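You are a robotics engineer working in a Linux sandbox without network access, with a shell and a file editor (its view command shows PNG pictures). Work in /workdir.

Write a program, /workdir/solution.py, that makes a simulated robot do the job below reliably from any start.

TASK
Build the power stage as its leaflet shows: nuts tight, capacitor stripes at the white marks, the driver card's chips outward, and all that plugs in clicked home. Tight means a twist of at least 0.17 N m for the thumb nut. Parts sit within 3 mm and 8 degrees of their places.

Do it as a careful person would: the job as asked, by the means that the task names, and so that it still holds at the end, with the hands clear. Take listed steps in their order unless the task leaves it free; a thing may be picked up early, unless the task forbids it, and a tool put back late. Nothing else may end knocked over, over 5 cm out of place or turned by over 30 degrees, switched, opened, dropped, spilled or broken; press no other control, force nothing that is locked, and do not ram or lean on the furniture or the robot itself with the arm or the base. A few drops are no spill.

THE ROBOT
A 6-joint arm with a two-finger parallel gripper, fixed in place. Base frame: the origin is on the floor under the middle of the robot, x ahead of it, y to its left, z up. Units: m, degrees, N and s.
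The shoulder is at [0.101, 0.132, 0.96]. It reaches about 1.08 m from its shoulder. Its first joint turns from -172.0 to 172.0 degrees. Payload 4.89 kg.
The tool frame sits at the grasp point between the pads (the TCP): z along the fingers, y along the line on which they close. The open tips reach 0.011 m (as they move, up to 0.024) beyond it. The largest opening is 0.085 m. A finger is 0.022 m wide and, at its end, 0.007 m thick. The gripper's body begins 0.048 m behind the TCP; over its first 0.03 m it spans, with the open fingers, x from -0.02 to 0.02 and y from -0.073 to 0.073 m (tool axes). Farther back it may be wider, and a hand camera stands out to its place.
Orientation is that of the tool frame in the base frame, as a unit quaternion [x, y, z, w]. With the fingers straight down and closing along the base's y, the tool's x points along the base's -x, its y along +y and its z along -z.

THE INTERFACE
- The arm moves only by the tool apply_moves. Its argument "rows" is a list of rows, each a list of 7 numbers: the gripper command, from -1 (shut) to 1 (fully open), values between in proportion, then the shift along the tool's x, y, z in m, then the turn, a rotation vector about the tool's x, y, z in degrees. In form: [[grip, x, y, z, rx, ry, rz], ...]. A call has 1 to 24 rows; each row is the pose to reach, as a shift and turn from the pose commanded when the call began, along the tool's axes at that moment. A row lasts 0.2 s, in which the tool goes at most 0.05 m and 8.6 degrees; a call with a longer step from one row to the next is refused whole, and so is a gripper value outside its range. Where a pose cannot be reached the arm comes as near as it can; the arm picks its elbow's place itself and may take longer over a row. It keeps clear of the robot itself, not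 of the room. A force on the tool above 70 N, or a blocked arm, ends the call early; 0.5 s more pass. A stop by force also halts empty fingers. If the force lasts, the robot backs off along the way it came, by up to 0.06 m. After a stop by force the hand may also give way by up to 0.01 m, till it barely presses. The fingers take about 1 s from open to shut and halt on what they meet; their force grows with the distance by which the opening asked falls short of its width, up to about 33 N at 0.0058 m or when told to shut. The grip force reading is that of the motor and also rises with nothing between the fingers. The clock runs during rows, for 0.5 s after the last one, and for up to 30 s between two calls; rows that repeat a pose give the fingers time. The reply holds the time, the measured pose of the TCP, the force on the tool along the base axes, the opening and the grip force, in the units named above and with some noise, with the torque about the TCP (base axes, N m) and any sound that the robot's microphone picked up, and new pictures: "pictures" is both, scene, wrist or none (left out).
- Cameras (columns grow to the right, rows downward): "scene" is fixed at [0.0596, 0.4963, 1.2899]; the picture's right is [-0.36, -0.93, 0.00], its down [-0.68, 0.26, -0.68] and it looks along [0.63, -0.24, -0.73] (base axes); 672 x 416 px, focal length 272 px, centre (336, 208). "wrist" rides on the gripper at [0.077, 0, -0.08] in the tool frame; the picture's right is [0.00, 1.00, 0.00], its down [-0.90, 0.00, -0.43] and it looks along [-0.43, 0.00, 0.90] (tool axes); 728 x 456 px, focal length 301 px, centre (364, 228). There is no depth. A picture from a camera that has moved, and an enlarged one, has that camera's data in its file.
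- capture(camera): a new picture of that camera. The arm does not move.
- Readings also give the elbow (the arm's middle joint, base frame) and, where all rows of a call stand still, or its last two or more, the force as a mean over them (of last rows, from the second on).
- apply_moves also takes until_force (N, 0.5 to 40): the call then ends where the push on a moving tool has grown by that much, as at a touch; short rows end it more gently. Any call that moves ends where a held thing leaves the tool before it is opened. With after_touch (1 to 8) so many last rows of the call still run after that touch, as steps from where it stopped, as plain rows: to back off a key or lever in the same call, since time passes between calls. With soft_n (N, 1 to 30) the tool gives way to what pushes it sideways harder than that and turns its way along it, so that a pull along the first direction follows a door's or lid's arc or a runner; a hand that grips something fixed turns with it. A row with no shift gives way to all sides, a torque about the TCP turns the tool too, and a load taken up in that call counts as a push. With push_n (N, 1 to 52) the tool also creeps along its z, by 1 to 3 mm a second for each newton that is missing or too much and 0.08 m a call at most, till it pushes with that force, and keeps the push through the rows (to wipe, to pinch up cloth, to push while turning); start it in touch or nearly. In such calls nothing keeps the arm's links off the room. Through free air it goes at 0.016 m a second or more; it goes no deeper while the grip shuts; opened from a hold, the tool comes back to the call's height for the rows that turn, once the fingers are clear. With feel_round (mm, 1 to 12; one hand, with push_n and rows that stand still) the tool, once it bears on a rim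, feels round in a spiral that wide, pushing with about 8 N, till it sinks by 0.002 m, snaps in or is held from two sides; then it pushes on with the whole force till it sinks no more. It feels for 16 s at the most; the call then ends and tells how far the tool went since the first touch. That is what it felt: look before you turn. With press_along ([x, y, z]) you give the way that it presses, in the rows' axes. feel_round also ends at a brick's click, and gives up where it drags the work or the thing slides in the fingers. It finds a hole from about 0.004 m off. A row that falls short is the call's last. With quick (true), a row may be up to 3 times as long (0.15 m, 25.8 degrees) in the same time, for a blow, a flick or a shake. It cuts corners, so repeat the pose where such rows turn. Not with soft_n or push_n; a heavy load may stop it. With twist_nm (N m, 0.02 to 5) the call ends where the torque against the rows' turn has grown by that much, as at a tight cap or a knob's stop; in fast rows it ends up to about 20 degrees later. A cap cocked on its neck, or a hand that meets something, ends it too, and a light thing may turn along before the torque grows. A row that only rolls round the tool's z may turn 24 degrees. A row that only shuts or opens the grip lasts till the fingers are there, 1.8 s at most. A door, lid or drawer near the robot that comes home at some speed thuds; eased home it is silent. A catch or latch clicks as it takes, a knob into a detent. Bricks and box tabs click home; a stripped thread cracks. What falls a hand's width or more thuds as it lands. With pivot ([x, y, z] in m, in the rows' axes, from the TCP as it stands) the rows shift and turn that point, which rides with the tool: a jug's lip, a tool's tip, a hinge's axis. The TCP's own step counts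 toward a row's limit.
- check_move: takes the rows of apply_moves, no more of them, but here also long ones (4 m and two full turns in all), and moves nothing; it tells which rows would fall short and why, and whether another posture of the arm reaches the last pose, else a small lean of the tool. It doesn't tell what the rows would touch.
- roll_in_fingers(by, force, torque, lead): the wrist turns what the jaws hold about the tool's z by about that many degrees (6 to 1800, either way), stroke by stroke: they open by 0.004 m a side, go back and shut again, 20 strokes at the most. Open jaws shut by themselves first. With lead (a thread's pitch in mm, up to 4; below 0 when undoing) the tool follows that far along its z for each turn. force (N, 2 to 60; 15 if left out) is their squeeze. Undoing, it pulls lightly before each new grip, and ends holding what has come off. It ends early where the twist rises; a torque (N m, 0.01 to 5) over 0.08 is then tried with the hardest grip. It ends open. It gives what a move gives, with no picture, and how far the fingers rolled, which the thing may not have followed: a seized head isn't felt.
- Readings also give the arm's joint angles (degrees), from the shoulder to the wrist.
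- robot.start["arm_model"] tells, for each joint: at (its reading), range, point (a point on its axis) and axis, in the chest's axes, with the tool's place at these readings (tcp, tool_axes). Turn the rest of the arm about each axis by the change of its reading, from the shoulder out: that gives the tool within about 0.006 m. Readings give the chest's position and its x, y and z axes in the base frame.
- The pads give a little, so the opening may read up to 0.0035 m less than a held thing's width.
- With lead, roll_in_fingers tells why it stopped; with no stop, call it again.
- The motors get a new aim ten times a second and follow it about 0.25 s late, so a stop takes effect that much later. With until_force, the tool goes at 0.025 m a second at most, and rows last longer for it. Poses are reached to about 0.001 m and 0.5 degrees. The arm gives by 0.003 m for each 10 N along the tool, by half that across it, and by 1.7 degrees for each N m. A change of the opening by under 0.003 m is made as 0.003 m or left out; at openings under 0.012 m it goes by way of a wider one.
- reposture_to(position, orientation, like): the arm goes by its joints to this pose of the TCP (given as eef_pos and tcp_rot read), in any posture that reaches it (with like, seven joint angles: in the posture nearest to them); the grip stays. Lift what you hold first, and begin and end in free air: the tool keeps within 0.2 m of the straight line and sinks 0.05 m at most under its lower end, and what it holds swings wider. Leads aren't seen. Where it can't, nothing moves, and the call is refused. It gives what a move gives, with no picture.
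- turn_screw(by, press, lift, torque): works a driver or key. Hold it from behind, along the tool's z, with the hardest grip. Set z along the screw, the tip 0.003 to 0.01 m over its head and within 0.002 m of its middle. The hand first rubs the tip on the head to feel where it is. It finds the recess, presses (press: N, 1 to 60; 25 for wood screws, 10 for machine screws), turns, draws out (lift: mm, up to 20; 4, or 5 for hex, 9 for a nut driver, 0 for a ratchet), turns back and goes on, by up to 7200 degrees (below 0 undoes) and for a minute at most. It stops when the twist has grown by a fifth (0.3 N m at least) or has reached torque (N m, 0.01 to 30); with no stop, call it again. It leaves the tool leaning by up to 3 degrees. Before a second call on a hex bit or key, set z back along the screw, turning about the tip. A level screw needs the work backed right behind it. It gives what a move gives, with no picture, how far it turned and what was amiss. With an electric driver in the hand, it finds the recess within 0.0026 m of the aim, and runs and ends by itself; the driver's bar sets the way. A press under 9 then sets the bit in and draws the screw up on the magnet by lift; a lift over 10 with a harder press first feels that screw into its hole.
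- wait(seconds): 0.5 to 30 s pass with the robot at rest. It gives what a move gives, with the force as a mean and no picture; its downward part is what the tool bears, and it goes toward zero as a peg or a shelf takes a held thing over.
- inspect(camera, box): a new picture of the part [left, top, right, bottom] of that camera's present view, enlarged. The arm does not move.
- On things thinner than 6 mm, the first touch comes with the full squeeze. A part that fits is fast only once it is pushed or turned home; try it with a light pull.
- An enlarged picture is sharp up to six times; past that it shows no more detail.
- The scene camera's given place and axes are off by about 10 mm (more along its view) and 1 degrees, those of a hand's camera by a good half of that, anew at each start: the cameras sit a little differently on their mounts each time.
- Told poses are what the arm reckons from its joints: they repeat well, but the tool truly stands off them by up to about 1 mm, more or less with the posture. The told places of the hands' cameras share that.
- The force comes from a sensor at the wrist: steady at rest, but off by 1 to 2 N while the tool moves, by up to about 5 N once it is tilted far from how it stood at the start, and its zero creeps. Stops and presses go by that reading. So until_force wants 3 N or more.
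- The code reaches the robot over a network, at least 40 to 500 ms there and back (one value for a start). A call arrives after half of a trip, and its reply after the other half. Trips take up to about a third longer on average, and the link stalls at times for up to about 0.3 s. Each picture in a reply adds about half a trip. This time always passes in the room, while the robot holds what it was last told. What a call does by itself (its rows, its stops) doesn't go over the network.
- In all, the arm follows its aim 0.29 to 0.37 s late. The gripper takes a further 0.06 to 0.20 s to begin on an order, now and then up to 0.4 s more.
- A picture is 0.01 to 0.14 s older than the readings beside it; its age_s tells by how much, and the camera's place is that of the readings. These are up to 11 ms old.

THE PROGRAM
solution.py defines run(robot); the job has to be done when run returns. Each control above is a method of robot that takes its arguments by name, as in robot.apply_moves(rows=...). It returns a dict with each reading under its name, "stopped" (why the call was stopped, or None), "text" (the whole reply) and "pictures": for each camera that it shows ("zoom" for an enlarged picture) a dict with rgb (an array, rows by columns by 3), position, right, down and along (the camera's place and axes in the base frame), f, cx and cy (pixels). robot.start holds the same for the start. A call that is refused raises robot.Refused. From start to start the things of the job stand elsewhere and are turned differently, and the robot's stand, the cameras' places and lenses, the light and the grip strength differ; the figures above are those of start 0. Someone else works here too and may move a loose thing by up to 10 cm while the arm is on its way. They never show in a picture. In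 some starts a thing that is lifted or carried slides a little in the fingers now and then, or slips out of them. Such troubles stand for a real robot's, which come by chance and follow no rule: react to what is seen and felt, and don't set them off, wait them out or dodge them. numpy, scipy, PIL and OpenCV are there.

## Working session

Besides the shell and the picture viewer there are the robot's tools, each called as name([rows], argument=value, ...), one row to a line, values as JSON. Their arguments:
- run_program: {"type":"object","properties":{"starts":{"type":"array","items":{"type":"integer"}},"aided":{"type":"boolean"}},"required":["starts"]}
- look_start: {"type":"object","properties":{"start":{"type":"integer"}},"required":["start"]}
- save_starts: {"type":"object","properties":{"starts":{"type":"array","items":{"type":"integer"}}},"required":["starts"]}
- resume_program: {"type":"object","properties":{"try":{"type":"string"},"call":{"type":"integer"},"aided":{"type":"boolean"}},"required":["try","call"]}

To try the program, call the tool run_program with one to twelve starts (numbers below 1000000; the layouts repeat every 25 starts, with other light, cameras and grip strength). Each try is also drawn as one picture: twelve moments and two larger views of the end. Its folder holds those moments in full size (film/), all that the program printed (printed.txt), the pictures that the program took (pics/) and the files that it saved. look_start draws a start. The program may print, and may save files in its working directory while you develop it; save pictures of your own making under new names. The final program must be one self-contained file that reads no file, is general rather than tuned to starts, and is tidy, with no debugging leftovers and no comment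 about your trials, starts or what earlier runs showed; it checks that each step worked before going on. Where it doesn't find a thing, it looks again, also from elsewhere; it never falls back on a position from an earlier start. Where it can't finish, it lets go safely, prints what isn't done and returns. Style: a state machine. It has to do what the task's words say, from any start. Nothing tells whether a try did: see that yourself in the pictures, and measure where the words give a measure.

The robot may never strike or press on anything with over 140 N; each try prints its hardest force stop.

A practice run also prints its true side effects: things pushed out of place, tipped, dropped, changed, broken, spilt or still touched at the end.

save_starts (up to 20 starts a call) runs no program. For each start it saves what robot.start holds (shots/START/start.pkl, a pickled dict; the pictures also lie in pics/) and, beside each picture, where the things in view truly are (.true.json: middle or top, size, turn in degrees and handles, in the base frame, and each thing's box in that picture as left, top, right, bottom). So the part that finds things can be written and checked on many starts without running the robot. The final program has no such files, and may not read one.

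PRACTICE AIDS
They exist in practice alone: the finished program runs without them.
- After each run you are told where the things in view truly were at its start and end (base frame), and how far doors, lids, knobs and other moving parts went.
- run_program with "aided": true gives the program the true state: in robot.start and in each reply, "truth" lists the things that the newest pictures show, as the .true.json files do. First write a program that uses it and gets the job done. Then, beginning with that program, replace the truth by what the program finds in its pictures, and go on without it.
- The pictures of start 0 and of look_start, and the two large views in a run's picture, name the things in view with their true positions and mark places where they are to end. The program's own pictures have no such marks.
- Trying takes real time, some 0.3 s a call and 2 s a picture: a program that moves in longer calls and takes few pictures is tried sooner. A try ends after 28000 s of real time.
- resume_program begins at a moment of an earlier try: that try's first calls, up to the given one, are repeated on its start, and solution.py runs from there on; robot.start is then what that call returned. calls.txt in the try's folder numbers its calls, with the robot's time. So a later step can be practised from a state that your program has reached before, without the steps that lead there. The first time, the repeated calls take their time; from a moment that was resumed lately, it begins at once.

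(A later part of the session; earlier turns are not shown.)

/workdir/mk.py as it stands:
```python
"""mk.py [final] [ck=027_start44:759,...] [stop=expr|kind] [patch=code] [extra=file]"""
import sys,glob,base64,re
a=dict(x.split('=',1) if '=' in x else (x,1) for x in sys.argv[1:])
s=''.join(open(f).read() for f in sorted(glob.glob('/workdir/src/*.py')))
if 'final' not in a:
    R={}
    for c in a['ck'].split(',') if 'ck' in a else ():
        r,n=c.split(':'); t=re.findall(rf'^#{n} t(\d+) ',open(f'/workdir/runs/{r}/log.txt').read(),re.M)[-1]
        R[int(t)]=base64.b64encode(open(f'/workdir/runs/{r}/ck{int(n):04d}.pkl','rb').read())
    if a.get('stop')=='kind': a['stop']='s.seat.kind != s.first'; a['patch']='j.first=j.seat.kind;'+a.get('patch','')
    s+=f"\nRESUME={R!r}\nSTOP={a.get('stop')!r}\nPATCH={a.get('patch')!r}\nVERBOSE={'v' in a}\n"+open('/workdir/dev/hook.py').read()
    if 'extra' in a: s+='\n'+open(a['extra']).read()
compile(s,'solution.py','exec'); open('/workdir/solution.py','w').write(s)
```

```bash
cd /workdir && wc -l src/*.py && cat src/j_job.py
```

```text
   131 src/a_geom.py
   160 src/b_shapes.py
   179 src/c_models.py
   186 src/d_vision.py
   358 src/e_find.py
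    87 src/f_hand.py
   171 src/g_arm.py
    72 src/h_eyes.py
   321 src/i_plan.py
   466 src/j_job.py
  2131 total


# ---------------------------------------------------------------- the job

class State(Enum):
    FIND_BENCH = auto()
    CALIBRATE = auto()
    SURVEY = auto()
    CHOOSE = auto()
    SEARCH = auto()
    LOCATE = auto()
    GRASP = auto()
    LIFT = auto()
    SET_DOWN = auto()
    ALIGN = auto()
    INSERT = auto()
    PRESS = auto()
    TIGHTEN = auto()
    CHECK = auto()
    RECOVER = auto()
    PUT_ASIDE = auto()
    INSPECT = auto()
    FINISH = auto()


STEPS_PER_SEAT, TROUBLES_PER_SEAT, STEPS_BEFORE_SEATS = 100, 10, 12
NUT_TORQUE = 0.24
SEARCH_PLACES = [np.array([x, y, 0.0]) for x in range(-630, 631, 180) for y in (-140, 50)]


class Job:
    """The state machine. Each state is the method of its name, and returns the next state."""

    def __init__(self, robot):
        self.robot, self.arm, self.stock = robot, Arm(robot), Stock()
        self.seats, self.rng = [replace(seat) for seat in SEATS], np.random.default_rng(0)
        self.seat = self.part = self.move = None
        self.held = None           # the part in the fingers, in the tool frame
        self.lost = np.zeros(3)    # where a part that is missing was last known
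        self.views, self.searched, self.tried = [], [], []
        self.steps = self.troubles = self.misses = 0

    def run(self, state=State.FIND_BENCH):
        while state:
            state = self.step(state)

    def step(self, state):
        counter, limit = (self.seat, STEPS_PER_SEAT) if self.seat else (self, STEPS_BEFORE_SEATS)
        counter.steps += 1
        if counter.steps > limit or self.troubles > TROUBLES_PER_SEAT:
            state = State.FINISH
        try:
            return getattr(self, state.name.lower())()
        except (Trouble, self.robot.Refused) as trouble:
            print(f"{state.name}: {trouble}")
            self.troubles += 1
            return None if state is State.FINISH else State.RECOVER if self.seat else State.FIND_BENCH

    # ------------------------------------------------------------ looking

    def look_from(self, T, zoom, row):
        self.arm.asked = OPEN
        self.arm.travel(self.arm.raised(T, 0), self.stock.room())
        return self.arm.picture(zoom, row)

    def two_views(self, body, distance=240, zoom=2.5, row=190):
        """Views of a body from two sides about a right angle apart; after troubles, the sides vary."""
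        arm, room, target = self.arm, self.stock.room(), body.centre
        points = apply(body.T, body.shape.skin[0][:40])
        others = [other for other in self.stock.bodies(body) if other is not BENCH and other.distance(target[None])[0] > 0]
        options = []
        for turn in range(-135, 136, 15):
            for lean, farther in ((32, 0), (42, 0), (20, 20), (32, 60)):
                T = arm.aim(target, rot(Z, turn) @ arm.outward(target), lean, distance + farther, row)
                if arm.reaches(T, room, 22) and room.hand_clearance(T, OPEN, 22) >= 22:
                    hidden = np.any([other.hides(points, (T @ arm.camera)[:3, 3]) for other in others], axis=0).mean()
                    cost = 60 * hidden + 0.3 * abs(lean - 32) + 0.1 * farther + (turn / 45) ** 2
                    options.append((cost + 15 * min(self.troubles, 2) * self.rng.random(), turn, T))
        if not options:
            raise Trouble("no place to look from")
        pairs = [(a[0] + b[0] + 0.4 * abs(b[1] - a[1] - 90), a[2], b[2]) for a in options for b in options]
        poses = min(pairs, key=lambda pair: pair[0])[1:]
        return [self.look_from(T, zoom, row) for T in sorted(poses, key=lambda T: gap(T, arm.tool)[1])]

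    def seen(self, part, views, give=(0.2, 0.15)):
        """The part as its edges show it near its pose, given how freely it may rise and tip; None if it is not there."""
        search, fit = self.stock.search(part.kind, views, part), Part(part.kind, part.T)
        rise, tip = give
        fit_edges(fit, views, search.depths, prior=(part.T, springs((1, 1, rise), (tip, tip, 1.5 * tip))))
        search.rate(fit)
        there = fit.plain or fit.edges > 0.6 and fit.colour > -0.5 or fit.edges > 0.72
        return fit if there and np.linalg.norm(fit.centre - part.centre) < 3.5 else None

    def find_bench(self):
        arm = self.arm
        hints = [heading(middle - PCB_MIDDLE[0] * rot(Z, heading(middle) - 90)[:, 0])
                 for middle, _ in likely_boards(View(self.robot.start["pictures"]["scene"]))[:1]]
        for turn in hints + [45, -45, 0, 80, -80, 115, -115]:
            arm.station = pose(rot(Z, turn) @ (780, 0, BOARD_HEIGHT), rot(Z, turn - 90))
            for target, distance in (((40, 0, 0), 450), ((0, 0, 0), 560)):
                view = self.look_from(arm.aim(np.array(target), Y, 17, distance, 150), 1.7, 150)
                found = chassis_in(view)
                if found is not None:
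                    arm.station, self.views = pose(found[:3, 3], rot(Z, heading(found[:3, 0]))), [view]
                    return State.CALIBRATE
        print("The chassis was not found.")
        return State.FINISH

    def calibrate(self):
        arm, misfit = self.arm, np.inf
        for turn, lean in ((75, 25), (0, 50), (-75, 25), (0, 10), (40, 40), (-40, 40), (0, 30)):
            view = self.look_from(arm.aim(np.array([10, 0, 20.0]), rot(Z, turn) @ Y, lean, 330, 150), 1.7, 150)
            if chassis_in(view, view.told @ inv(view.T)) is not None:
                self.views.append(view)
                arm.station, arm.mount, misfit = calibrate(self.views, arm.station, arm.mount)
            if len(self.views) >= 5 and misfit < 0.7:
                return State.SURVEY
        raise Trouble("the views of the chassis do not agree")

    def survey(self):
        arm, views = self.arm, []
        for x in (-440, -220, 0, 220, 440):
            target = np.array([x, -75, 0.0])
            views.append(self.look_from(arm.aim(target, unit(2 * Y + arm.outward(target)), 15, 520, 150), 1.7, 150))
        self.stock.skyline = Skyline(leaflet_in(self.views + views))
        self.stock.update(views)
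        return State.CHOOSE

    def search(self):
        """Looks at one more stretch of the bench, outward from where the missing part was last known."""
        lost = np.clip(self.lost, (-630, -190, 0), (630, 90, 0))
        places = [place for place in (lost, *SEARCH_PLACES) if all(np.linalg.norm(place - done) > 60 for done in self.searched)]
        if not places:
            places, self.searched, self.stock.doubted, self.troubles = [lost], [], [], self.troubles + 1
        place = min(places, key=lambda place: np.linalg.norm(place - lost))
        self.searched.append(place)
        self.stock.update(self.two_views(Part(self.seat.kind, pose(place + ground_level(place) * Z)), 330, 1.7, 150))
        return State.CHOOSE

    # ------------------------------------------------------------ taking a part

    def choose(self):
        seat = next((seat for seat in self.seats if seat.part is None), None)
        if seat is None:
            return State.INSPECT
        self.seat = seat
        parts = [part for part in self.stock.loose if blocks(part, seat)] or [part for part in self.stock.loose if part.kind == seat.kind]
        if not parts or len(self.searched) < 4 and any(self.stock.missing(kind) > 0 for kind in KINDS):
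            return State.SEARCH
        self.part = min(parts, key=self.effort) if len(parts) > 1 else parts[0]
        return State.LOCATE

    def plan(self, part, grip=None):
        return Planner(self.arm, self.stock, part, self.seat if part.kind == self.seat.kind else None, self.tried, grip).plan()

    def effort(self, part):
        move = self.plan(part)
        return -1 if sits_in(part, self.seat, 8, 15) else move.cost + 30 * (not move.seated) if move else 1e3

    def locate(self):
        stock, old = self.stock, self.part
        stock.doubted.append(old)
        if stock.doubts(old) > 2:
            stock.loose.remove(old)
            return State.CHOOSE
        views = self.two_views(old)
        stock.loose.remove(old)
        search = stock.search(old.kind, views)
        fits = [search.polish(search.refine(Part(old.kind, old.T), (4, 3, 3, 2, 1.5, 1, 1, 0.7, 0.5))), search.find(old.centre)]
        part = self.part = max((fit for fit in fits if fit and fit.plain), key=lambda fit: fit.score, default=None)
        stock.loose += [part] if part else []
        stock.update(views, part)
        if part is None:
            print(f"The {old.kind} is not where it was.")
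            self.lost, self.troubles = old.centre, self.troubles + 1
            return State.CHOOSE
        stock.doubted.pop()
        if not self.seat.clicks and sits_in(part, self.seat, 7 if part.kind == "nut" else 2) and self.troubles < 3:
            stock.loose.remove(part)
            return State.TIGHTEN if part.kind == "nut" else State.CHECK
        self.move = self.plan(part)
        self.part = part if self.move else self.in_the_way(part) or part
        if self.part is not part:
            return State.LOCATE
        self.move = self.move or Planner(self.arm, stock, part, None, self.tried).snatch()
        if not self.move:
            raise Trouble(f"no way to take the {part.kind}")
        return State.GRASP

    def in_the_way(self, part):
        """A loose neighbour that has to be moved before the part can be taken, or None."""
        spacing = lambda other: other.distance(apply(part.T, part.shape.cloud)).min()
        near = sorted((other for other in self.stock.loose if other is not part and spacing(other) < 330), key=spacing)
        near = [other for other in near if other.kind not in ("plate", "card")]
        for away in [[other] for other in near] + [[other for other in near if spacing(other) < 90]]:
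            stock = Stock([other for other in self.stock.loose if other not in away], self.stock.mounted, self.stock.skyline)
            if Planner(self.arm, stock, part, self.seat if part.kind == self.seat.kind else None, self.tried).plan():
                for other in filter(self.plan, away):
                    return other
        return None

    def grasp(self):
        arm, part, grip = self.arm, self.part, self.move.grip
        self.tried.append(part.T @ grip.T)
        arm.travel(backed(part.T @ grip.T, Planner.APPROACH), self.stock.room())
        seen = self.seen(part, [arm.picture(2, 250)])
        if not seen:
            print(f"The {part.kind} does not show where it should.")
            self.troubles += 1
            return State.LOCATE
        part.T = seen.T
        T = part.T @ grip.T
        arm.grip(self.move.opening)
        if arm.feel(backed(T, 6), 7, 8) or arm.feel(T, 7) and gap(arm.tool, T)[0] > 2.5:
            raise Trouble(f"the fingers met something beside the {part.kind}")
        if grip.hold.flat is not None:
            arm.feel(shifted(T, -6 * Z), 5, 1.5)
        arm.grip(0)
        if not max(grip.hold.width - 4.5, 1) < arm.opening < grip.hold.width + 2.5:
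            raise Trouble(f"the fingers did not close on the {part.kind}")
        self.tried.pop()
        self.stock.loose.remove(part)
        self.held, arm.load, self.misses, self.searched = Part(part.kind, inv(arm.tool) @ part.T), arm.opening, 0, []
        self.held.T[1, 3] = inv(grip.T)[1, 3]
        self.move.grip = Grip(grip.hold, inv(self.held.T), 0)
        return State.LIFT

    def lift(self):
        """Lifts the part straight up, or else works it out; one that is fast in its seat stays there."""
        arm, part, start = self.arm, self.part, self.arm.tool
        caught = arm.feel(shifted(start, 22 * Z), 10)
        if caught and sits_in(part, self.seat):
            self.let_go()
            return State.CHECK
        if caught:
            arm.feel(start, 10)
            caught = arm.run(way_out(self.held, arm.tool, arm.opening, self.stock.room(), self.rng), until_force=20)
        if caught:
            self.let_go()
            self.stock.loose.append(part)
            self.tried.append(start)
            raise Trouble(f"the {part.kind} is caught")
        return State.ALIGN if self.move.seated else State.PUT_ASIDE if self.move.goal is None else State.SET_DOWN

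    # ------------------------------------------------------------ holding a part

    def sight(self):
        """Fits the part in the fingers anew and returns the view. Unless it has slid, it keeps its height."""
        arm, kind, axes = self.arm, self.held.kind, self.arm.tool[:3, :3]
        view = arm.picture(1.5 if self.held.shape.radius > 50 else 2, 290)
        depth, pads = view.render([CHASSIS, *self.stock.mounted])[0], arm.tool @ pose((tip_reach(arm.opening) - 6) * Z)
        expected = Part(kind, arm.tool @ self.held.T)
        lever = pads[:3, 3] - expected.centre
        loose = springs((3, 0.7, 3), (0.7, 6, 0.7), axes, axes, lever)
        steady = springs((0.8, 0.8, 0.2), (0.5, 0.5 + 0.1 * np.linalg.norm(lever[:2]), 0.5), about=axes, lever=lever)

        def fitted(stiffness, reaches, shift=(0, 0, 0), turn=0):
            part = Part(kind, pads @ pose(shift, rot(Y, turn)) @ inv(pads) @ expected.T)
            part.edges = fit_edges(part, [view], [depth], (*reaches, 1.5, 1, 1, 0.7, 0.5, 0.5, 0.4, 0.3), (part.T, stiffness))
            return part

        def roughly(part):
            return fit_edges(Body(part.shape, part.T), [view], [depth], (1,), (part.T, steady))

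        best = max((fitted(steady, (1.5,), y * Y) for y in (0, -0.8, 0.8)), key=lambda part: part.edges)
        rival = fitted(loose, (4, 4, 3, 2, 2, 1.5))
        if rival.edges > best.edges + 0.12 or np.linalg.norm(best.centre - expected.centre) > 2.5:
            best = rival
        if best.edges < 0.78:
            downs = [-R[2] * (1, 0, 1) for R in (axes, self.part.T[:3, :3] @ self.held.T[:3, :3].T)]
            rival = max((fitted(loose, (4, 4, 3, 2, 2, 1.5), far * down, turn) for down in downs[:1 + (angle(*downs) > 15)]
                         for far in range(-5, 26, 5) for turn in range(-24, 25, 12)), key=lambda part: part.edges)
            if rival.edges + roughly(rival) > best.edges + roughly(best) + 0.24:
                best = rival
        if best.edges < 0.35:
            raise Trouble(f"the {kind} does not show in the fingers as it should")
        self.held = Part(kind, inv(arm.tool) @ best.T @ stripe_turn(best, [view] if self.move.seated else []))
        self.held.edges = best.edges
        return view

    def seat_offset(self, view):
        """The shift at which the view shows the seat, against where the arm reckons it."""
        chassis = Body(CHASSIS.shape, np.eye(4))
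        depth = view.render([Body(self.held.shape, self.arm.tool @ self.held.T), *self.stock.mounted])[0]
        prior = np.eye(4), springs((1, 1, 0.3), (0.02, 0.02, 0.05))
        fit_edges(chassis, [view], [depth], (1.5, 1.5, 1, 1, 0.7, 0.5, 0.5, 0.4), prior)
        return apply(chassis.T, self.seat.place) - self.seat.place

    def has_slid(self):
        """Whether the part sits so differently in the fingers that the move had to be planned anew."""
        grip = Grip(self.move.grip.hold, inv(self.held.T), 0)
        far, turn = gap(grip.T, self.move.grip.T)
        if far < 3 and turn < 6:
            return False
        move = self.plan(Part(self.held.kind, self.arm.tool @ self.held.T), grip)
        if not move:
            self.misses += 3
            raise Trouble(f"the {self.held.kind} has slid too far in the fingers")
        self.move = move
        return True

    def tool_for(self, goal):
        """The tool pose that brings the held part to the goal."""
        if self.held.kind == "nut":
            planned = goal @ self.move.grip.T
            axis = planned[:3, :3] @ self.held.T[:3, 2]
            R = rot(np.cross(axis, goal[:3, 2]) + 1e-9 * X, angle(axis, goal[:3, 2])) @ planned[:3, :3]
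            return pose(goal[:3, 3] - R @ self.held.T[:3, 3], R)
        return goal @ inv(self.held.T)

    def height(self):
        """How far the held part is above its goal."""
        return (self.arm.tool @ self.held.T)[2, 3] - self.move.goal[2, 3]

    def let_go(self):
        arm = self.arm
        self.lost, self.held = arm.tool[:3, 3], None
        arm.grip(min(self.move.grip.hold.width + Planner.RELEASE, OPEN))
        arm.move(backed(arm.tool, Planner.APPROACH), 8)

    def set_down(self):
        arm, goal, kind = self.arm, self.move.goal, self.held.kind
        arm.travel(self.tool_for(shifted(goal, 30 * Z)), self.stock.room(), self.held)
        self.sight()
        if self.has_slid():
            return State.ALIGN if self.move.seated else State.SET_DOWN
        arm.feel(self.tool_for(shifted(goal, 6 * Z)), 6, 6)
        for force in (4, 6, 7):
            if self.height() > 2.2:
                arm.feel(self.tool_for(shifted(goal, -6 * Z)), force, 1.5)
        if not -5 < self.height() < 6:
            raise Trouble(f"the {kind} did not meet the board where it should")
        self.part = Part(kind, arm.tool @ self.held.T)
        self.stock.loose.append(self.part)
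        self.tried.append(arm.tool)
        self.let_go()
        return State.LOCATE if kind == self.seat.kind else State.CHOOSE

    # ------------------------------------------------------------ mounting it

    def align(self):
        arm, lead, goal = self.arm, self.seat.lead, self.move.goal
        arm.travel(self.tool_for(shifted(goal, (lead + 25) * Z)), self.stock.room(), self.held)
        offset = self.seat_offset(self.sight())
        if self.has_slid():
            return State.ALIGN if self.move.seated else State.SET_DOWN
        arm.settle(self.tool_for(shifted(goal, offset + (lead + 3) * Z)), 1)
        offset = self.seat_offset(self.sight())
        arm.settle(self.tool_for(shifted(goal, offset + (lead + 2) * Z)))
        return State.INSERT

    def insert(self):
        arm, seat, goal = self.arm, self.seat, self.move.goal
        lower = lambda: arm.feel(shifted(arm.tool, -(self.height() + 4 * (seat.kind != "plate")) * Z), 6, 1.5)
        arm.clicked = False
        lower()
        if self.height() > (seat.lead - 1.5 if seat.clicks else seat.rest + 2.5):
            arm.work_in(9)
            if not arm.clicked:
                arm.move(self.tool_for(pose((arm.tool @ self.held.T)[:3, 3], goal[:3, :3])))
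                lower()
        if not seat.rest - 2.8 < self.height() < (seat.lead + 0.3 if seat.clicks else seat.rest + 2.8):
            raise Trouble(f"the {seat.kind} does not go in")
        if seat.clicks:
            return State.PRESS
        self.let_go()
        return State.TIGHTEN if seat.kind == "nut" else State.CHECK

    def press(self):
        for force in (28, 38):
            if not self.arm.clicked:
                self.arm.push(force)
        if not self.arm.clicked:
            raise Trouble(f"the {self.seat.kind} did not click home")
        self.let_go()
        return State.CHECK

    def tighten(self):
        arm, place = self.arm, np.array(self.seat.place)
        nut, at = Part("nut", pose(place + self.seat.rest * Z)), place + (35.3 + tip_reach(24)) * Z
        T = min((pose(at, frame(side * X, -Z)) for side in (1, -1)), key=lambda T: T[:3, 0] @ arm.outward(at))
        arm.asked, self.lost = 36, nut.centre
        arm.travel(shifted(T, 40 * Z), Room([*self.stock.bodies(), nut], self.stock.skyline))
        if not self.seen(nut, [arm.picture(2, 250)], (3, 1)):
            raise Trouble("the nut does not stand on its stud")
        if arm.feel(T, 7):
            raise Trouble("the fingers met something beside the nut")
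        for _ in range(6):
            arm.note(self.robot.roll_in_fingers(by=720, force=25, torque=NUT_TORQUE, lead=0.7))
            if "torque" in (arm.reply["stopped"] or ""):
                arm.move(shifted(arm.tool, 40 * Z), 10)
                return State.CHECK
            arm.move(pose(at, arm.tool[:3, :3]))
        raise Trouble("the nut does not get tight")

    def in_place(self, part, seat, views):
        fit = self.seen(part, views, (1, 0.7))
        return fit is not None and sits_in(Part(fit.kind, fit.T @ stripe_turn(fit, views)), seat)

    def check(self):
        seat = self.seat
        part = Part(seat.kind, pose(seat.place))
        self.lost = part.centre
        if not (self.in_place(part, seat, [self.arm.picture(2, 250)]) or self.in_place(part, seat, self.two_views(part))):
            raise Trouble(f"the {seat.kind} does not sit in its place")
        seat.part, self.troubles, self.tried = part, 0, []
        self.stock.mounted.append(part)
        return State.CHOOSE

    # ------------------------------------------------------------ troubles, and the end

    def recover(self):
        """Backs away. A part that is still held as it should be gets another try."""
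        arm = self.arm
        if self.held:
            self.lost, as_before = arm.tool[:3, 3], arm.load is not None
            arm.grip(0)
            if arm.opening > 1:
                arm.load, self.misses = arm.opening, self.misses + 1
                arm.feel(shifted(arm.tool, 20 * Z), 25)
                return State.ALIGN if as_before and self.move.seated and self.misses < 3 else State.PUT_ASIDE
            self.held = None
        else:
            arm.grip(min(max(arm.asked, arm.opening + 8), OPEN))
        arm.feel(backed(arm.tool, Planner.APPROACH), 15, 8)
        return State.CHOOSE

    def put_aside(self):
        """Lowers what is in the fingers onto a free place of the board, however it hangs, to be found and taken anew."""
        arm, room = self.arm, self.stock.room()
        spots = Planner(arm, self.stock, Part(self.held.kind, arm.tool @ self.held.T), None).spots
        poses = [pose(spot + 26 * Z, frame(rot(Z, turn) @ X, -Z)) for _, spot in spots for turn in range(0, 360, 30)]
        poses = [T for T in poses if arm.reaches(T, room) and room.hand_clearance(T, arm.opening + 8) > 2
                 and room.body_clearance(Body(self.held.shape, T @ self.held.T), standing=True) > 5]
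        if poses:
            T = min(poses[:12], key=lambda T: gap(T, arm.tool)[1])
            arm.travel(shifted(T, 90 * Z), room, self.held)
        arm.feel(shifted(arm.tool, (10 - arm.tool[2, 3]) * Z), 4)
        self.let_go()
        return State.CHOOSE

    def inspect(self):
        """Looks the whole stage over; a part that has left its place is to be mounted again."""
        views = self.two_views(CHASSIS, 330, 1.7, 150)
        for seat in self.seats:
            part = seat.part
            if seat.kind != "plate" and not (self.in_place(part, seat, views) or self.in_place(part, seat, self.two_views(part))):
                print(f"The {seat.kind} does not show in its place.")
                self.stock.mounted.remove(part)
                seat.part, self.lost = None, part.centre
                return State.CHOOSE
        return State.FINISH

    def finish(self):
        arm = self.arm
        undone = [seat.kind for seat in self.seats if seat.part is None]
        print("Not done: " + ", ".join(undone) + "." if undone else "The power stage is built.")
        if self.held:
            arm.feel(shifted(arm.tool, 20 * Z), 25)
            self.put_aside()
        arm.move(arm.raised(arm.tool, 200))
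        return None


def run(robot):
    Job(robot).run()
```

```bash
cd /workdir && python3 mk.py final && wc -l solution.py && python3 -c "import ast;ast.parse(open('solution.py').read())" && grep -n "open(\|truth\|pickle\|start [0-9]\|trial\|debug\|TODO" solution.py; python3 -m pyflakes solution.py 2>&1 | head; head -40 solution.py; cp solution.py final_060.py
```

```text
2131 solution.py
python3.13: No module named pyflakes
"""Builds the power stage: finds each part with the hand's camera, mounts it in the leaflet's order and checks it."""

from dataclasses import dataclass, replace
from enum import Enum, auto
from functools import cached_property, lru_cache, partial

import numpy as np
import cv2
from scipy import ndimage, optimize
from scipy.spatial import ConvexHull, cKDTree
from scipy.spatial.transform import Rotation

# Lengths are in mm and angles in degrees throughout; the robot's metres are converted at the interface.
X, Y, Z = np.eye(3)


# ---------------------------------------------------------------- poses

def unit(v):
    v = np.asarray(v, float)
    return v / np.maximum(np.linalg.norm(v, axis=-1, keepdims=True), 1e-12)


def rot(axis, degrees):
    return Rotation.from_rotvec(unit(axis) * degrees, degrees=True).as_matrix()


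def rotvec(R):
    return Rotation.from_matrix(R).as_rotvec(degrees=True)


def pose(p=(0, 0, 0), R=np.eye(3)):
    T = np.eye(4)
    T[:3, :3], T[:3, 3] = R, p
    return T


def twist(x):
    """The pose for a shift x[:3] and a rotation vector x[3:]."""
    return pose(x[:3], Rotation.from_rotvec(x[3:], degrees=True).as_matrix())
```

run_program(starts=[1000,1026,1052,1078,1104,1130,1156,1182,1208,1234,1260,1286])

```text
start 1000: the program ran to its end; ended at 1900 s after 564 calls; force stops 0; side effects: none; picture: runs/060_start1000/film.png
truly, at the start (base frame, m): pink insulator plate middle [0.507, 0.762, 0.759], turned -45.0 degrees; white switching module middle [0.404, 0.652, 0.769], turned -41.0 degrees; pink insulator plate middle [0.454, 0.815, 0.759], turned -45.0 degrees; white switching module middle [0.295, 0.697, 0.769], turned -146.0 degrees; small square fan middle [0.348, 0.786, 0.78], turned -37.0 degrees; thumb nut middle [0.411, 0.526, 0.76], turned -86.0 degrees; thumb nut middle [0.479, 0.521, 0.77], turned -45.0 degrees; thumb nut middle [0.514, 0.486, 0.77], turned -45.0 degrees; thumb nut middle [0.569, 0.464, 0.76], turned -121.0 degrees; red bus bar middle [0.663, 0.373, 0.766], turned -45.0 degrees; blue bus bar middle [0.631, 0.341, 0.766], turned -45.0 degrees; striped capacitor middle [0.769, 0.286, 0.768], turned -153.0 degrees; striped capacitor middle [0.765, 0.176, 0.767], turned -60.0 degrees; striped capacitor middle [0.933, 0.233, 0.768], turned 131.0 degrees; main transformer middle [0.909, 0.114, 0.762], turned -132.0 degrees; orange start relay middle [0.882, 0.179, 0.761], turned 39.0 degrees
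truly, at the end (base frame, m): pink insulator plate middle [0.638, 0.573, 0.797], turned -45.0 degrees; white switching module middle [0.638, 0.574, 0.817], turned -45.0 degrees; pink insulator plate middle [0.596, 0.617, 0.797], turned -45.0 degrees; white switching module middle [0.596, 0.617, 0.817], turned -45.0 degrees; small square fan middle [0.553, 0.659, 0.786], turned -45.0 degrees; thumb nut middle [0.61, 0.546, 0.823], turned -112.0 degrees; thumb nut middle [0.666, 0.602, 0.823], turned -30.0 degrees; thumb nut middle [0.624, 0.645, 0.823], turned -108.0 degrees; thumb nut middle [0.567, 0.588, 0.823], turned -144.0 degrees; red bus bar middle [0.646, 0.583, 0.835], turned -45.0 degrees; blue bus bar middle [0.63, 0.566, 0.835], turned -45.0 degrees; striped capacitor middle [0.755, 0.525, 0.793], turned -46.0 degrees; striped capacitor middle [0.721, 0.491, 0.793], turned -45.0 degrees; striped capacitor middle [0.687, 0.457, 0.793], turned -46.0 degrees; main transformer middle [0.804, 0.474, 0.796], turned -45.0 degrees; orange start relay middle [0.764, 0.434, 0.783], turned -45.0 degrees
The power stage is built.

start 1026: the program ran to its end; ended at 1824 s after 569 calls; force stops 0; side effects: none; picture: runs/060_start1026/film.png
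truly, at the start (base frame, m): pink insulator plate middle [0.507, 0.691, 0.759], turned -45.0 degrees; white switching module middle [0.342, 0.571, 0.769], turned -145.0 degrees; pink insulator plate middle [0.454, 0.744, 0.759], turned -45.0 degrees; white switching module middle [0.267, 0.658, 0.769], turned 145.0 degrees; small square fan middle [0.411, 0.818, 0.78], turned -89.0 degrees; thumb nut middle [0.404, 0.496, 0.76], turned -102.0 degrees; thumb nut middle [0.456, 0.455, 0.76], turned -106.0 degrees; thumb nut middle [0.479, 0.385, 0.756], turned -133.0 degrees; thumb nut middle [0.568, 0.405, 0.76], turned 10.0 degrees; red bus bar middle [0.663, 0.302, 0.766], turned -45.0 degrees; blue bus bar middle [0.631, 0.27, 0.766], turned -45.0 degrees; striped capacitor middle [0.698, 0.164, 0.767], turned 119.0 degrees; striped capacitor middle [0.791, 0.146, 0.775], turned -10.0 degrees; striped capacitor middle [0.871, 0.107, 0.768], turned 174.0 degrees; main transformer middle [0.825, 0.252, 0.778], turned -33.0 degrees; orange start relay middle [0.801, 0.064, 0.761], turned -65.0 degrees
truly, at the end (base frame, m): pink insulator plate middle [0.595, 0.545, 0.797], turned -45.0 degrees; white switching module middle [0.638, 0.503, 0.817], turned 135.0 degrees; pink insulator plate middle [0.638, 0.504, 0.797], turned -45.0 degrees; white switching module middle [0.596, 0.546, 0.817], turned -45.0 degrees; small square fan middle [0.553, 0.589, 0.786], turned -45.0 degrees; thumb nut middle [0.624, 0.574, 0.823], turned 85.0 degrees; thumb nut middle [0.666, 0.532, 0.823], turned -145.0 degrees; thumb nut middle [0.567, 0.518, 0.823], turned 128.0 degrees; thumb nut middle [0.61, 0.475, 0.823], turned -112.0 degrees; red bus bar middle [0.646,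 0.512, 0.835], turned 135.0 degrees; blue bus bar middle [0.629, 0.495, 0.835], turned 135.0 degrees; striped capacitor middle [0.687, 0.387, 0.793], turned -47.0 degrees; striped capacitor middle [0.754, 0.455, 0.793], turned -48.0 degrees; striped capacitor middle [0.721, 0.421, 0.793], turned -46.0 degrees; main transformer middle [0.803, 0.403, 0.796], turned 135.0 degrees; orange start relay middle [0.764, 0.363, 0.783], turned 135.0 degrees
ALIGN: the part slipped in the fingers
The module does not show where it should.
The module is not where it was.
ALIGN: the part slipped in the fingers
The power stage is built.

start 1052: the program ran to its end; ended at 1874 s after 578 calls; force stops 0; side effects: none; picture: runs/060_start1052/film.png
truly, at the start (base frame, m): pink insulator plate middle [0.436, 0.691, 0.759], turned -45.0 degrees; white switching module middle [0.343, 0.557, 0.769], turned -58.0 degrees; pink insulator plate middle [0.383, 0.744, 0.759], turned -45.0 degrees; white switching module middle [0.246, 0.627, 0.769], turned 27.0 degrees; small square fan middle [0.253, 0.724, 0.78], turned 180.0 degrees; thumb nut middle [0.343, 0.436, 0.755], turned -110.0 degrees; thumb nut middle [0.408, 0.451, 0.77], turned -45.0 degrees; thumb nut middle [0.443, 0.415, 0.77], turned -45.0 degrees; thumb nut middle [0.557, 0.343, 0.762], turned -80.0 degrees; red bus bar middle [0.634, 0.251, 0.762], turned -48.0 degrees; blue bus bar middle [0.56, 0.27, 0.766], turned -45.0 degrees; striped capacitor middle [0.631, 0.176, 0.768], turned -159.0 degrees; striped capacitor middle [0.773, 0.135, 0.768], turned 123.0 degrees; striped capacitor middle [0.877, 0.079, 0.758], turned -50.0 degrees; main transformer middle [0.727, 0.24, 0.772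], turned -50.0 degrees; orange start relay middle [0.73, 0.095, 0.761], turned -132.0 degrees
truly, at the end (base frame, m): pink insulator plate middle [0.567, 0.504, 0.797], turned -45.0 degrees; white switching module middle [0.525, 0.546, 0.817], turned 135.0 degrees; pink insulator plate middle [0.525, 0.546, 0.797], turned -45.0 degrees; white switching module middle [0.567, 0.504, 0.817], turned 135.0 degrees; small square fan middle [0.482, 0.588, 0.786], turned -45.0 degrees; thumb nut middle [0.539, 0.475, 0.823], turned 0.0 degrees; thumb nut middle [0.595, 0.532, 0.823], turned 155.0 degrees; thumb nut middle [0.553, 0.574, 0.823], turned 10.0 degrees; thumb nut middle [0.496, 0.518, 0.823], turned 82.0 degrees; red bus bar middle [0.575, 0.512, 0.835], turned 135.0 degrees; blue bus bar middle [0.559, 0.495, 0.835], turned 135.0 degrees; striped capacitor middle [0.65, 0.421, 0.793], turned -46.0 degrees; striped capacitor middle [0.616, 0.387, 0.793], turned -43.0 degrees; striped capacitor middle [0.684, 0.455, 0.793], turned -45.0 degrees; main transformer middle [0.733, 0.403, 0.796], turned -45.0 degrees; orange start relay middle [0.693, 0.364, 0.783], turned 135.0 degrees
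The power stage is built.

start 1078: the program ran to its end; ended at 1951 s after 619 calls; force stops 0; side effects: none; picture: runs/060_start1078/film.png
truly, at the start (base frame, m): pink insulator plate middle [0.471, 0.797, 0.759], turned -45.0 degrees; white switching module middle [0.369, 0.687, 0.769], turned -41.0 degrees; pink insulator plate middle [0.418, 0.85, 0.759], turned -45.0 degrees; white switching module middle [0.269, 0.725, 0.769], turned -2.0 degrees; small square fan middle [0.295, 0.841, 0.78], turned -133.0 degrees; thumb nut middle [0.407, 0.6, 0.76], turned -94.0 degrees; thumb nut middle [0.443, 0.557, 0.77], turned -45.0 degrees; thumb nut middle [0.479, 0.521, 0.77], turned -45.0 degrees; thumb nut middle [0.515, 0.446, 0.76], turned -28.0 degrees; red bus bar middle [0.627, 0.408, 0.766], turned -45.0 degrees; blue bus bar middle [0.595, 0.376, 0.766], turned -45.0 degrees; striped capacitor middle [0.687, 0.294, 0.768], turned -16.0 degrees; striped capacitor middle [0.827, 0.212, 0.768], turned 86.0 degrees; striped capacitor middle [0.898, 0.265, 0.768], turned 124.0 degrees; main transformer middle [0.799, 0.409, 0.772], turned 139.0 degrees; orange start relay middle [0.957, 0.27, 0.756], turned 126.0 degrees
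truly, at the end (base frame, m): pink insulator plate middle [0.602, 0.61, 0.797], turned -44.0 degrees; white switching module middle [0.56, 0.653, 0.817], turned -45.0 degrees; pink insulator plate middle [0.559, 0.653, 0.797], turned 135.0 degrees; white switching module middle [0.603, 0.61, 0.817], turned 135.0 degrees; small square fan middle [0.518, 0.696, 0.786], turned -45.0 degrees; thumb nut middle [0.532, 0.624, 0.823], turned 153.0 degrees; thumb nut middle [0.588, 0.681, 0.823], turned -58.0 degrees; thumb nut middle [0.631, 0.639, 0.823], turned -39.0 degrees; thumb nut middle [0.574, 0.582, 0.823], turned 162.0 degrees; red bus bar middle [0.611, 0.619, 0.835], turned 135.0 degrees; blue bus bar middle [0.594, 0.602, 0.835], turned -45.0 degrees; striped capacitor middle [0.719, 0.561, 0.793], turned -46.0 degrees; striped capacitor middle [0.651, 0.494, 0.793], turned -45.0 degrees; striped capacitor middle [0.685, 0.528, 0.793], turned -46.0 degrees; main transformer middle [0.768, 0.51, 0.796], turned -45.0 degrees; orange start relay middle [0.728, 0.47, 0.783], turned -45.0 degrees
LIFT: the part slipped in the fingers
SET_DOWN: the part slipped in the fingers
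The power stage is built.

start 1104: the program ran to its end; ended at 1856 s after 562 calls; force stops 0; side effects: none; picture: runs/060_start1104/film.png
truly, at the start (base frame, m): pink insulator plate middle [0.401, 0.726, 0.759], turned -45.0 degrees; white switching module middle [0.298, 0.617, 0.769], turned -41.0 degrees; pink insulator plate middle [0.348, 0.779, 0.759], turned -45.0 degrees; white switching module middle [0.249, 0.666, 0.769], turned -51.0 degrees; small square fan middle [0.159, 0.771, 0.752], turned -13.0 degrees; thumb nut middle [0.378, 0.634, 0.76], turned 89.0 degrees; thumb nut middle [0.373, 0.486, 0.77], turned -45.0 degrees; thumb nut middle [0.425, 0.457, 0.76], turned -144.0 degrees; thumb nut middle [0.408, 0.396, 0.759], turned -151.0 degrees; red bus bar middle [0.556, 0.337, 0.766], turned -45.0 degrees; blue bus bar middle [0.525, 0.305, 0.766], turned -45.0 degrees; striped capacitor middle [0.684, 0.289, 0.768], turned -89.0 degrees; striped capacitor middle [0.684, 0.181, 0.775], turned -10.0 degrees; striped capacitor middle [0.752, 0.126, 0.768], turned -125.0 degrees; main transformer middle [0.793, 0.078, 0.767], turned 168.0 degrees; orange start relay middle [0.828, 0.217, 0.761], turned 169.0 degrees
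truly, at the end (base frame, m): pink insulator plate middle [0.532, 0.539, 0.797], turned -45.0 degrees; white switching module middle [0.532, 0.539, 0.817], turned -45.0 degrees; pink insulator plate middle [0.489, 0.581, 0.797], turned -45.0 degrees; white switching module middle [0.489, 0.582, 0.817], turned 135.0 degrees; small square fan middle [0.447, 0.624, 0.786], turned -45.0 degrees; thumb nut middle [0.461, 0.553, 0.823], turned 77.0 degrees; thumb nut middle [0.56, 0.567, 0.823], turned -31.0 degrees; thumb nut middle [0.503, 0.511, 0.823], turned 123.0 degrees; thumb nut middle [0.517, 0.61, 0.823], turned -169.0 degrees; red bus bar middle [0.54, 0.547, 0.835], turned -45.0 degrees; blue bus bar middle [0.523, 0.53, 0.835], turned -45.0 degrees; striped capacitor middle [0.58, 0.422, 0.793], turned -46.0 degrees; striped capacitor middle [0.648, 0.49, 0.793], turned -47.0 degrees; striped capacitor middle [0.614, 0.456, 0.793], turned -47.0 degrees; main transformer middle [0.697, 0.438, 0.796], turned -45.0 degrees; orange start relay middle [0.657, 0.399, 0.783], turned 135.0 degrees
The power stage is built.

start 1130: the program ran to its end; ended at 1852 s after 584 calls; force stops 0; side effects: none; picture: runs/060_start1130/film.png
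truly, at the start (base frame, m): pink insulator plate middle [0.472, 0.655, 0.759], turned -45.0 degrees; white switching module middle [0.362, 0.511, 0.769], turned -91.0 degrees; pink insulator plate middle [0.419, 0.709, 0.759], turned -45.0 degrees; white switching module middle [0.343, 0.626, 0.769], turned -60.0 degrees; small square fan middle [0.243, 0.675, 0.77], turned -47.0 degrees; thumb nut middle [0.408, 0.45, 0.77], turned -45.0 degrees; thumb nut middle [0.476, 0.436, 0.76], turned 120.0 degrees; thumb nut middle [0.505, 0.397, 0.76], turned 134.0 degrees; thumb nut middle [0.544, 0.329, 0.76], turned -112.0 degrees; red bus bar middle [0.627, 0.267, 0.766], turned -45.0 degrees; blue bus bar middle [0.578, 0.22, 0.759], turned 119.0 degrees; striped capacitor middle [0.743, 0.207, 0.767], turned 161.0 degrees; striped capacitor middle [0.803, 0.172, 0.767], turned 127.0 degrees; striped capacitor middle [0.926, 0.162, 0.767], turned 76.0 degrees; main transformer middle [0.841, 0.002, 0.762], turned -144.0 degrees; orange start relay middle [0.844, 0.078, 0.761], turned 140.0 degrees
truly, at the end (base frame, m): pink insulator plate middle [0.602, 0.468, 0.797], turned -46.0 degrees; white switching module middle [0.602, 0.468, 0.817], turned -45.0 degrees; pink insulator plate middle [0.56, 0.51, 0.797], turned -46.0 degrees; white switching module middle [0.56, 0.511, 0.817], turned 134.0 degrees; small square fan middle [0.518, 0.554, 0.786], turned -45.0 degrees; thumb nut middle [0.631, 0.496, 0.823], turned -64.0 degrees; thumb nut middle [0.532, 0.482, 0.823], turned 174.0 degrees; thumb nut middle [0.574, 0.44, 0.823], turned -126.0 degrees; thumb nut middle [0.589, 0.539, 0.823], turned -24.0 degrees; red bus bar middle [0.611, 0.476,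 0.835], turned 135.0 degrees; blue bus bar middle [0.594, 0.459, 0.835], turned -45.0 degrees; striped capacitor middle [0.684, 0.384, 0.793], turned -46.0 degrees; striped capacitor middle [0.718, 0.418, 0.793], turned -46.0 degrees; striped capacitor middle [0.65, 0.351, 0.793], turned -47.0 degrees; main transformer middle [0.767, 0.366, 0.796], turned -45.0 degrees; orange start relay middle [0.727, 0.327, 0.783], turned -45.0 degrees
The power stage is built.

start 1156: the program ran to its end; ended at 2643 s after 822 calls; force stops 0; side effects: none; picture: runs/060_start1156/film.png
truly, at the start (base frame, m): pink insulator plate middle [0.436, 0.691, 0.759], turned -45.0 degrees; white switching module middle [0.334, 0.581, 0.769], turned -41.0 degrees; pink insulator plate middle [0.383, 0.744, 0.759], turned -45.0 degrees; white switching module middle [0.284, 0.631, 0.769], turned -51.0 degrees; small square fan middle [0.222, 0.726, 0.777], turned -166.0 degrees; thumb nut middle [0.378, 0.535, 0.76], turned 175.0 degrees; thumb nut middle [0.425, 0.477, 0.76], turned -91.0 degrees; thumb nut middle [0.443, 0.415, 0.77], turned -45.0 degrees; thumb nut middle [0.493, 0.383, 0.76], turned -106.0 degrees; red bus bar middle [0.592, 0.302, 0.766], turned -45.0 degrees; blue bus bar middle [0.52, 0.262, 0.756], turned -83.0 degrees; striped capacitor middle [0.627, 0.102, 0.758], turned -127.0 degrees; striped capacitor middle [0.72, 0.146, 0.775], turned -10.0 degrees; striped capacitor middle [0.844, 0.041, 0.758], turned -79.0 degrees; main transformer middle [0.774, 0.275, 0.772], turned 15.0 degrees; orange start relay middle [0.73, 0.205, 0.761], turned 138.0 degrees
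truly, at the end (base frame, m): pink insulator plate middle [0.568, 0.504, 0.797], turned -45.0 degrees; white switching module middle [0.568, 0.504, 0.817], turned -45.0 degrees; pink insulator plate middle [0.525, 0.546, 0.797], turned 135.0 degrees; white switching module middle [0.525, 0.546, 0.817], turned 135.0 degrees; small square fan middle [0.483, 0.588, 0.786], turned -45.0 degrees; thumb nut middle [0.497, 0.518, 0.823], turned 122.0 degrees; thumb nut middle [0.553, 0.574, 0.823], turned -149.0 degrees; thumb nut middle [0.596, 0.532, 0.823], turned 147.0 degrees; thumb nut middle [0.539, 0.475, 0.823], turned 27.0 degrees; red bus bar middle [0.576, 0.512, 0.835], turned -45.0 degrees; blue bus bar middle [0.559, 0.495, 0.835], turned 135.0 degrees; striped capacitor middle [0.65, 0.421, 0.793], turned -45.0 degrees; striped capacitor middle [0.684, 0.455, 0.793], turned -46.0 degrees; striped capacitor middle [0.616, 0.387, 0.793], turned -46.0 degrees; main transformer middle [0.733, 0.403, 0.796], turned 135.0 degrees; orange start relay middle [0.693, 0.364, 0.783], turned -45.0 degrees
INSERT: the nut does not go in
INSERT: the nut does not go in
INSERT: the nut does not go in
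The power stage is built.

start 1182: the program ran to its end; ended at 1905 s after 560 calls; force stops 0; side effects: none; picture: runs/060_start1182/film.png
truly, at the start (base frame, m): pink insulator plate middle [0.33, 0.797, 0.759], turned -45.0 degrees; white switching module middle [0.203, 0.665, 0.769], turned -24.0 degrees; pink insulator plate middle [0.277, 0.85, 0.759], turned -45.0 degrees; white switching module middle [0.092, 0.751, 0.769], turned 113.0 degrees; small square fan middle [0.165, 0.842, 0.78], turned -149.0 degrees; thumb nut middle [0.23, 0.569, 0.759], turned -175.0 degrees; thumb nut middle [0.302, 0.556, 0.77], turned -45.0 degrees; thumb nut middle [0.344, 0.534, 0.76], turned -70.0 degrees; thumb nut middle [0.325, 0.481, 0.76], turned 49.0 degrees; red bus bar middle [0.486, 0.408, 0.766], turned -45.0 degrees; blue bus bar middle [0.454, 0.376, 0.766], turned -45.0 degrees; striped capacitor middle [0.569, 0.329, 0.768], turned -156.0 degrees; striped capacitor middle [0.617, 0.294, 0.768], turned 141.0 degrees; striped capacitor middle [0.702, 0.224, 0.768], turned 10.0 degrees; main transformer middle [0.536, 0.222, 0.768], turned 57.0 degrees; orange start relay middle [0.769, 0.474, 0.761], turned -24.0 degrees
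truly, at the end (base frame, m): pink insulator plate middle [0.461, 0.61, 0.797], turned -45.0 degrees; white switching module middle [0.419, 0.652, 0.817], turned -45.0 degrees; pink insulator plate middle [0.418, 0.652, 0.797], turned -45.0 degrees; white switching module middle [0.461, 0.61, 0.817], turned 135.0 degrees; small square fan middle [0.376, 0.694, 0.786], turned -45.0 degrees; thumb nut middle [0.433, 0.581, 0.823], turned -41.0 degrees; thumb nut middle [0.489, 0.638, 0.823], turned -152.0 degrees; thumb nut middle [0.447, 0.68, 0.823], turned 47.0 degrees; thumb nut middle [0.39, 0.624, 0.823], turned -40.0 degrees; red bus bar middle [0.47, 0.618, 0.835], turned -45.0 degrees; blue bus bar middle [0.453, 0.601, 0.835], turned -45.0 degrees; striped capacitor middle [0.544, 0.527, 0.793], turned -47.0 degrees; striped capacitor middle [0.51, 0.493, 0.793], turned -46.0 degrees; striped capacitor middle [0.578, 0.561, 0.793], turned -46.0 degrees; main transformer middle [0.627, 0.51, 0.796], turned -45.0 degrees; orange start relay middle [0.587, 0.47, 0.783], turned 135.0 degrees
The power stage is built.

start 1208: the program ran to its end; ended at 1930 s after 598 calls; force stops 0; side effects: none; picture: runs/060_start1208/film.png
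truly, at the start (base frame, m): pink insulator plate middle [0.472, 0.797, 0.759], turned -45.0 degrees; white switching module middle [0.369, 0.687, 0.769], turned -41.0 degrees; pink insulator plate middle [0.419, 0.85, 0.759], turned -45.0 degrees; white switching module middle [0.32, 0.737, 0.769], turned -51.0 degrees; small square fan middle [0.298, 0.812, 0.78], turned -99.0 degrees; thumb nut middle [0.374, 0.591, 0.76], turned -106.0 degrees; thumb nut middle [0.456, 0.582, 0.76], turned -169.0 degrees; thumb nut middle [0.479, 0.521, 0.77], turned -45.0 degrees; thumb nut middle [0.527, 0.455, 0.76], turned -124.0 degrees; red bus bar middle [0.627, 0.408, 0.766], turned -45.0 degrees; blue bus bar middle [0.595, 0.376, 0.766], turned -45.0 degrees; striped capacitor middle [0.826, 0.457, 0.768], turned 77.0 degrees; striped capacitor middle [0.88, 0.362, 0.768], turned -12.0 degrees; striped capacitor middle [0.925, 0.319, 0.768], turned 180.0 degrees; main transformer middle [0.839, 0.121, 0.762], turned -18.0 degrees; orange start relay middle [0.898, 0.207, 0.756], turned 63.0 degrees
truly, at the end (base frame, m): pink insulator plate middle [0.602, 0.61, 0.797], turned -45.0 degrees; white switching module middle [0.602, 0.61, 0.817], turned -45.0 degrees; pink insulator plate middle [0.56, 0.651, 0.797], turned 135.0 degrees; white switching module middle [0.56, 0.652, 0.817], turned 135.0 degrees; small square fan middle [0.517, 0.694, 0.786], turned 135.0 degrees; thumb nut middle [0.574, 0.581, 0.823], turned 105.0 degrees; thumb nut middle [0.588, 0.68, 0.823], turned 162.0 degrees; thumb nut middle [0.63, 0.638, 0.823], turned -56.0 degrees; thumb nut middle [0.531, 0.624, 0.823], turned 135.0 degrees; red bus bar middle [0.61, 0.618, 0.835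], turned -45.0 degrees; blue bus bar middle [0.594, 0.601, 0.835], turned -45.0 degrees; striped capacitor middle [0.651, 0.493, 0.793], turned -45.0 degrees; striped capacitor middle [0.685, 0.527, 0.793], turned -46.0 degrees; striped capacitor middle [0.719, 0.561, 0.793], turned -45.0 degrees; main transformer middle [0.767, 0.509, 0.796], turned -45.0 degrees; orange start relay middle [0.728, 0.47, 0.783], turned -44.0 degrees
The power stage is built.

start 1234: the program ran to its end; ended at 1882 s after 589 calls; force stops 0; side effects: none; picture: runs/060_start1234/film.png
truly, at the start (base frame, m): pink insulator plate middle [0.868, -0.189, 0.759], turned -135.0 degrees; white switching module middle [0.758, -0.086, 0.769], turned -131.0 degrees; pink insulator plate middle [0.921, -0.136, 0.759], turned -135.0 degrees; white switching module middle [0.808, -0.037, 0.769], turned -141.0 degrees; small square fan middle [0.892, -0.03, 0.78], turned -127.0 degrees; thumb nut middle [0.663, -0.099, 0.76], turned 102.0 degrees; thumb nut middle [0.631, -0.128, 0.76], turned 13.0 degrees; thumb nut middle [0.573, -0.176, 0.76], turned -40.0 degrees; thumb nut middle [0.556, -0.231, 0.77], turned -135.0 degrees; red bus bar middle [0.479, -0.344, 0.766], turned -135.0 degrees; blue bus bar middle [0.46, -0.282, 0.757], turned 62.0 degrees; striped capacitor middle [0.363, -0.394, 0.768], turned 3.0 degrees; striped capacitor middle [0.372, -0.467, 0.768], turned -49.0 degrees; striped capacitor middle [0.306, -0.479, 0.768], turned -12.0 degrees; main transformer middle [0.488, -0.53, 0.772], turned 49.0 degrees; orange start relay middle [0.504, -0.714, 0.751], turned 57.0 degrees
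truly, at the end (base frame, m): pink insulator plate middle [0.723, -0.277, 0.797], turned -135.0 degrees; white switching module middle [0.681, -0.32, 0.817], turned 45.0 degrees; pink insulator plate middle [0.68, -0.319, 0.797], turned -135.0 degrees; white switching module middle [0.723, -0.277, 0.817], turned 45.0 degrees; small square fan middle [0.765, -0.234, 0.786], turned 45.0 degrees; thumb nut middle [0.694, -0.249, 0.823], turned -103.0 degrees; thumb nut middle [0.652, -0.291, 0.823], turned -78.0 degrees; thumb nut middle [0.751, -0.305, 0.823], turned -94.0 degrees; thumb nut middle [0.708, -0.348, 0.823], turned -113.0 degrees; red bus bar middle [0.689, -0.328, 0.835], turned 45.0 degrees; blue bus bar middle [0.672, -0.311, 0.835], turned -135.0 degrees; striped capacitor middle [0.564, -0.368, 0.793], turned -137.0 degrees; striped capacitor middle [0.632, -0.436, 0.793], turned -136.0 degrees; striped capacitor middle [0.598, -0.402, 0.793], turned -136.0 degrees; main transformer middle [0.58, -0.485, 0.796], turned 45.0 degrees; orange start relay middle [0.54, -0.446, 0.783], turned -135.0 degrees
The power stage is built.

start 1260: the program ran to its end; ended at 1860 s after 562 calls; force stops 0; side effects: none; picture: runs/060_start1260/film.png
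truly, at the start (base frame, m): pink insulator plate middle [0.507, 0.762, 0.759], turned -45.0 degrees; white switching module middle [0.404, 0.652, 0.769], turned -41.0 degrees; pink insulator plate middle [0.454, 0.815, 0.759], turned -45.0 degrees; white switching module middle [0.314, 0.683, 0.769], turned 177.0 degrees; small square fan middle [0.348, 0.786, 0.78], turned -37.0 degrees; thumb nut middle [0.418, 0.582, 0.76], turned 10.0 degrees; thumb nut middle [0.479, 0.521, 0.77], turned -45.0 degrees; thumb nut middle [0.514, 0.486, 0.77], turned -45.0 degrees; thumb nut middle [0.553, 0.434, 0.76], turned 54.0 degrees; red bus bar middle [0.663, 0.373, 0.766], turned -45.0 degrees; blue bus bar middle [0.631, 0.341, 0.766], turned -45.0 degrees; striped capacitor middle [0.744, 0.298, 0.767], turned -117.0 degrees; striped capacitor middle [0.789, 0.188, 0.767], turned 163.0 degrees; striped capacitor middle [0.832, 0.139, 0.767], turned 145.0 degrees; main transformer middle [0.801, 0.338, 0.772], turned -30.0 degrees; orange start relay middle [0.959, 0.234, 0.761], turned 71.0 degrees
truly, at the end (base frame, m): pink insulator plate middle [0.639, 0.574, 0.797], turned -45.0 degrees; white switching module middle [0.596, 0.616, 0.817], turned -45.0 degrees; pink insulator plate middle [0.596, 0.616, 0.797], turned -45.0 degrees; white switching module middle [0.638, 0.575, 0.817], turned -45.0 degrees; small square fan middle [0.554, 0.659, 0.786], turned -45.0 degrees; thumb nut middle [0.568, 0.588, 0.823], turned 155.0 degrees; thumb nut middle [0.624, 0.645, 0.823], turned -109.0 degrees; thumb nut middle [0.667, 0.602, 0.823], turned -65.0 degrees; thumb nut middle [0.61, 0.546, 0.823], turned 124.0 degrees; red bus bar middle [0.647, 0.582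, 0.835], turned -45.0 degrees; blue bus bar middle [0.63, 0.566, 0.835], turned -45.0 degrees; striped capacitor middle [0.687, 0.457, 0.793], turned -47.0 degrees; striped capacitor middle [0.755, 0.525, 0.793], turned -46.0 degrees; striped capacitor middle [0.721, 0.491, 0.793], turned -46.0 degrees; main transformer middle [0.804, 0.473, 0.796], turned 135.0 degrees; orange start relay middle [0.764, 0.434, 0.783], turned 135.0 degrees
The power stage is built.

start 1286: the program ran to its end; ended at 1850 s after 561 calls; force stops 0; side effects: none; picture: runs/060_start1286/film.png
truly, at the start (base frame, m): pink insulator plate middle [0.436, 0.832, 0.759], turned -45.0 degrees; white switching module middle [0.334, 0.723, 0.769], turned -41.0 degrees; pink insulator plate middle [0.383, 0.885, 0.759], turned -45.0 degrees; white switching module middle [0.259, 0.85, 0.769], turned 175.0 degrees; small square fan middle [0.199, 0.776, 0.78], turned 107.0 degrees; thumb nut middle [0.363, 0.582, 0.76], turned 75.0 degrees; thumb nut middle [0.408, 0.592, 0.77], turned -45.0 degrees; thumb nut middle [0.443, 0.556, 0.77], turned -45.0 degrees; thumb nut middle [0.469, 0.468, 0.758], turned -93.0 degrees; red bus bar middle [0.592, 0.443, 0.766], turned -45.0 degrees; blue bus bar middle [0.56, 0.412, 0.766], turned -45.0 degrees; striped capacitor middle [0.689, 0.354, 0.767], turned 101.0 degrees; striped capacitor middle [0.823, 0.376, 0.767], turned -179.0 degrees; striped capacitor middle [0.872, 0.316, 0.767], turned -168.0 degrees; main transformer middle [0.838, 0.196, 0.762], turned 57.0 degrees; orange start relay middle [0.865, 0.503, 0.761], turned 172.0 degrees
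truly, at the end (base frame, m): pink insulator plate middle [0.567, 0.645, 0.797], turned -45.0 degrees; white switching module middle [0.568, 0.645, 0.817], turned 135.0 degrees; pink insulator plate middle [0.525, 0.687, 0.797], turned 135.0 degrees; white switching module middle [0.526, 0.687, 0.817], turned -45.0 degrees; small square fan middle [0.483, 0.729, 0.786], turned 135.0 degrees; thumb nut middle [0.497, 0.659, 0.823], turned -56.0 degrees; thumb nut middle [0.554, 0.716, 0.823], turned -45.0 degrees; thumb nut middle [0.596, 0.673, 0.823], turned -45.0 degrees; thumb nut middle [0.539, 0.617, 0.823], turned 147.0 degrees; red bus bar middle [0.576, 0.653, 0.835], turned -45.0 degrees; blue bus bar middle [0.559, 0.636, 0.835], turned -45.0 degrees; striped capacitor middle [0.616, 0.528, 0.793], turned -45.0 degrees; striped capacitor middle [0.65, 0.562, 0.793], turned -45.0 degrees; striped capacitor middle [0.684, 0.596, 0.793], turned -46.0 degrees; main transformer middle [0.733, 0.544, 0.796], turned -45.0 degrees; orange start relay middle [0.693, 0.505, 0.783], turned -45.0 degrees
The power stage is built.
```

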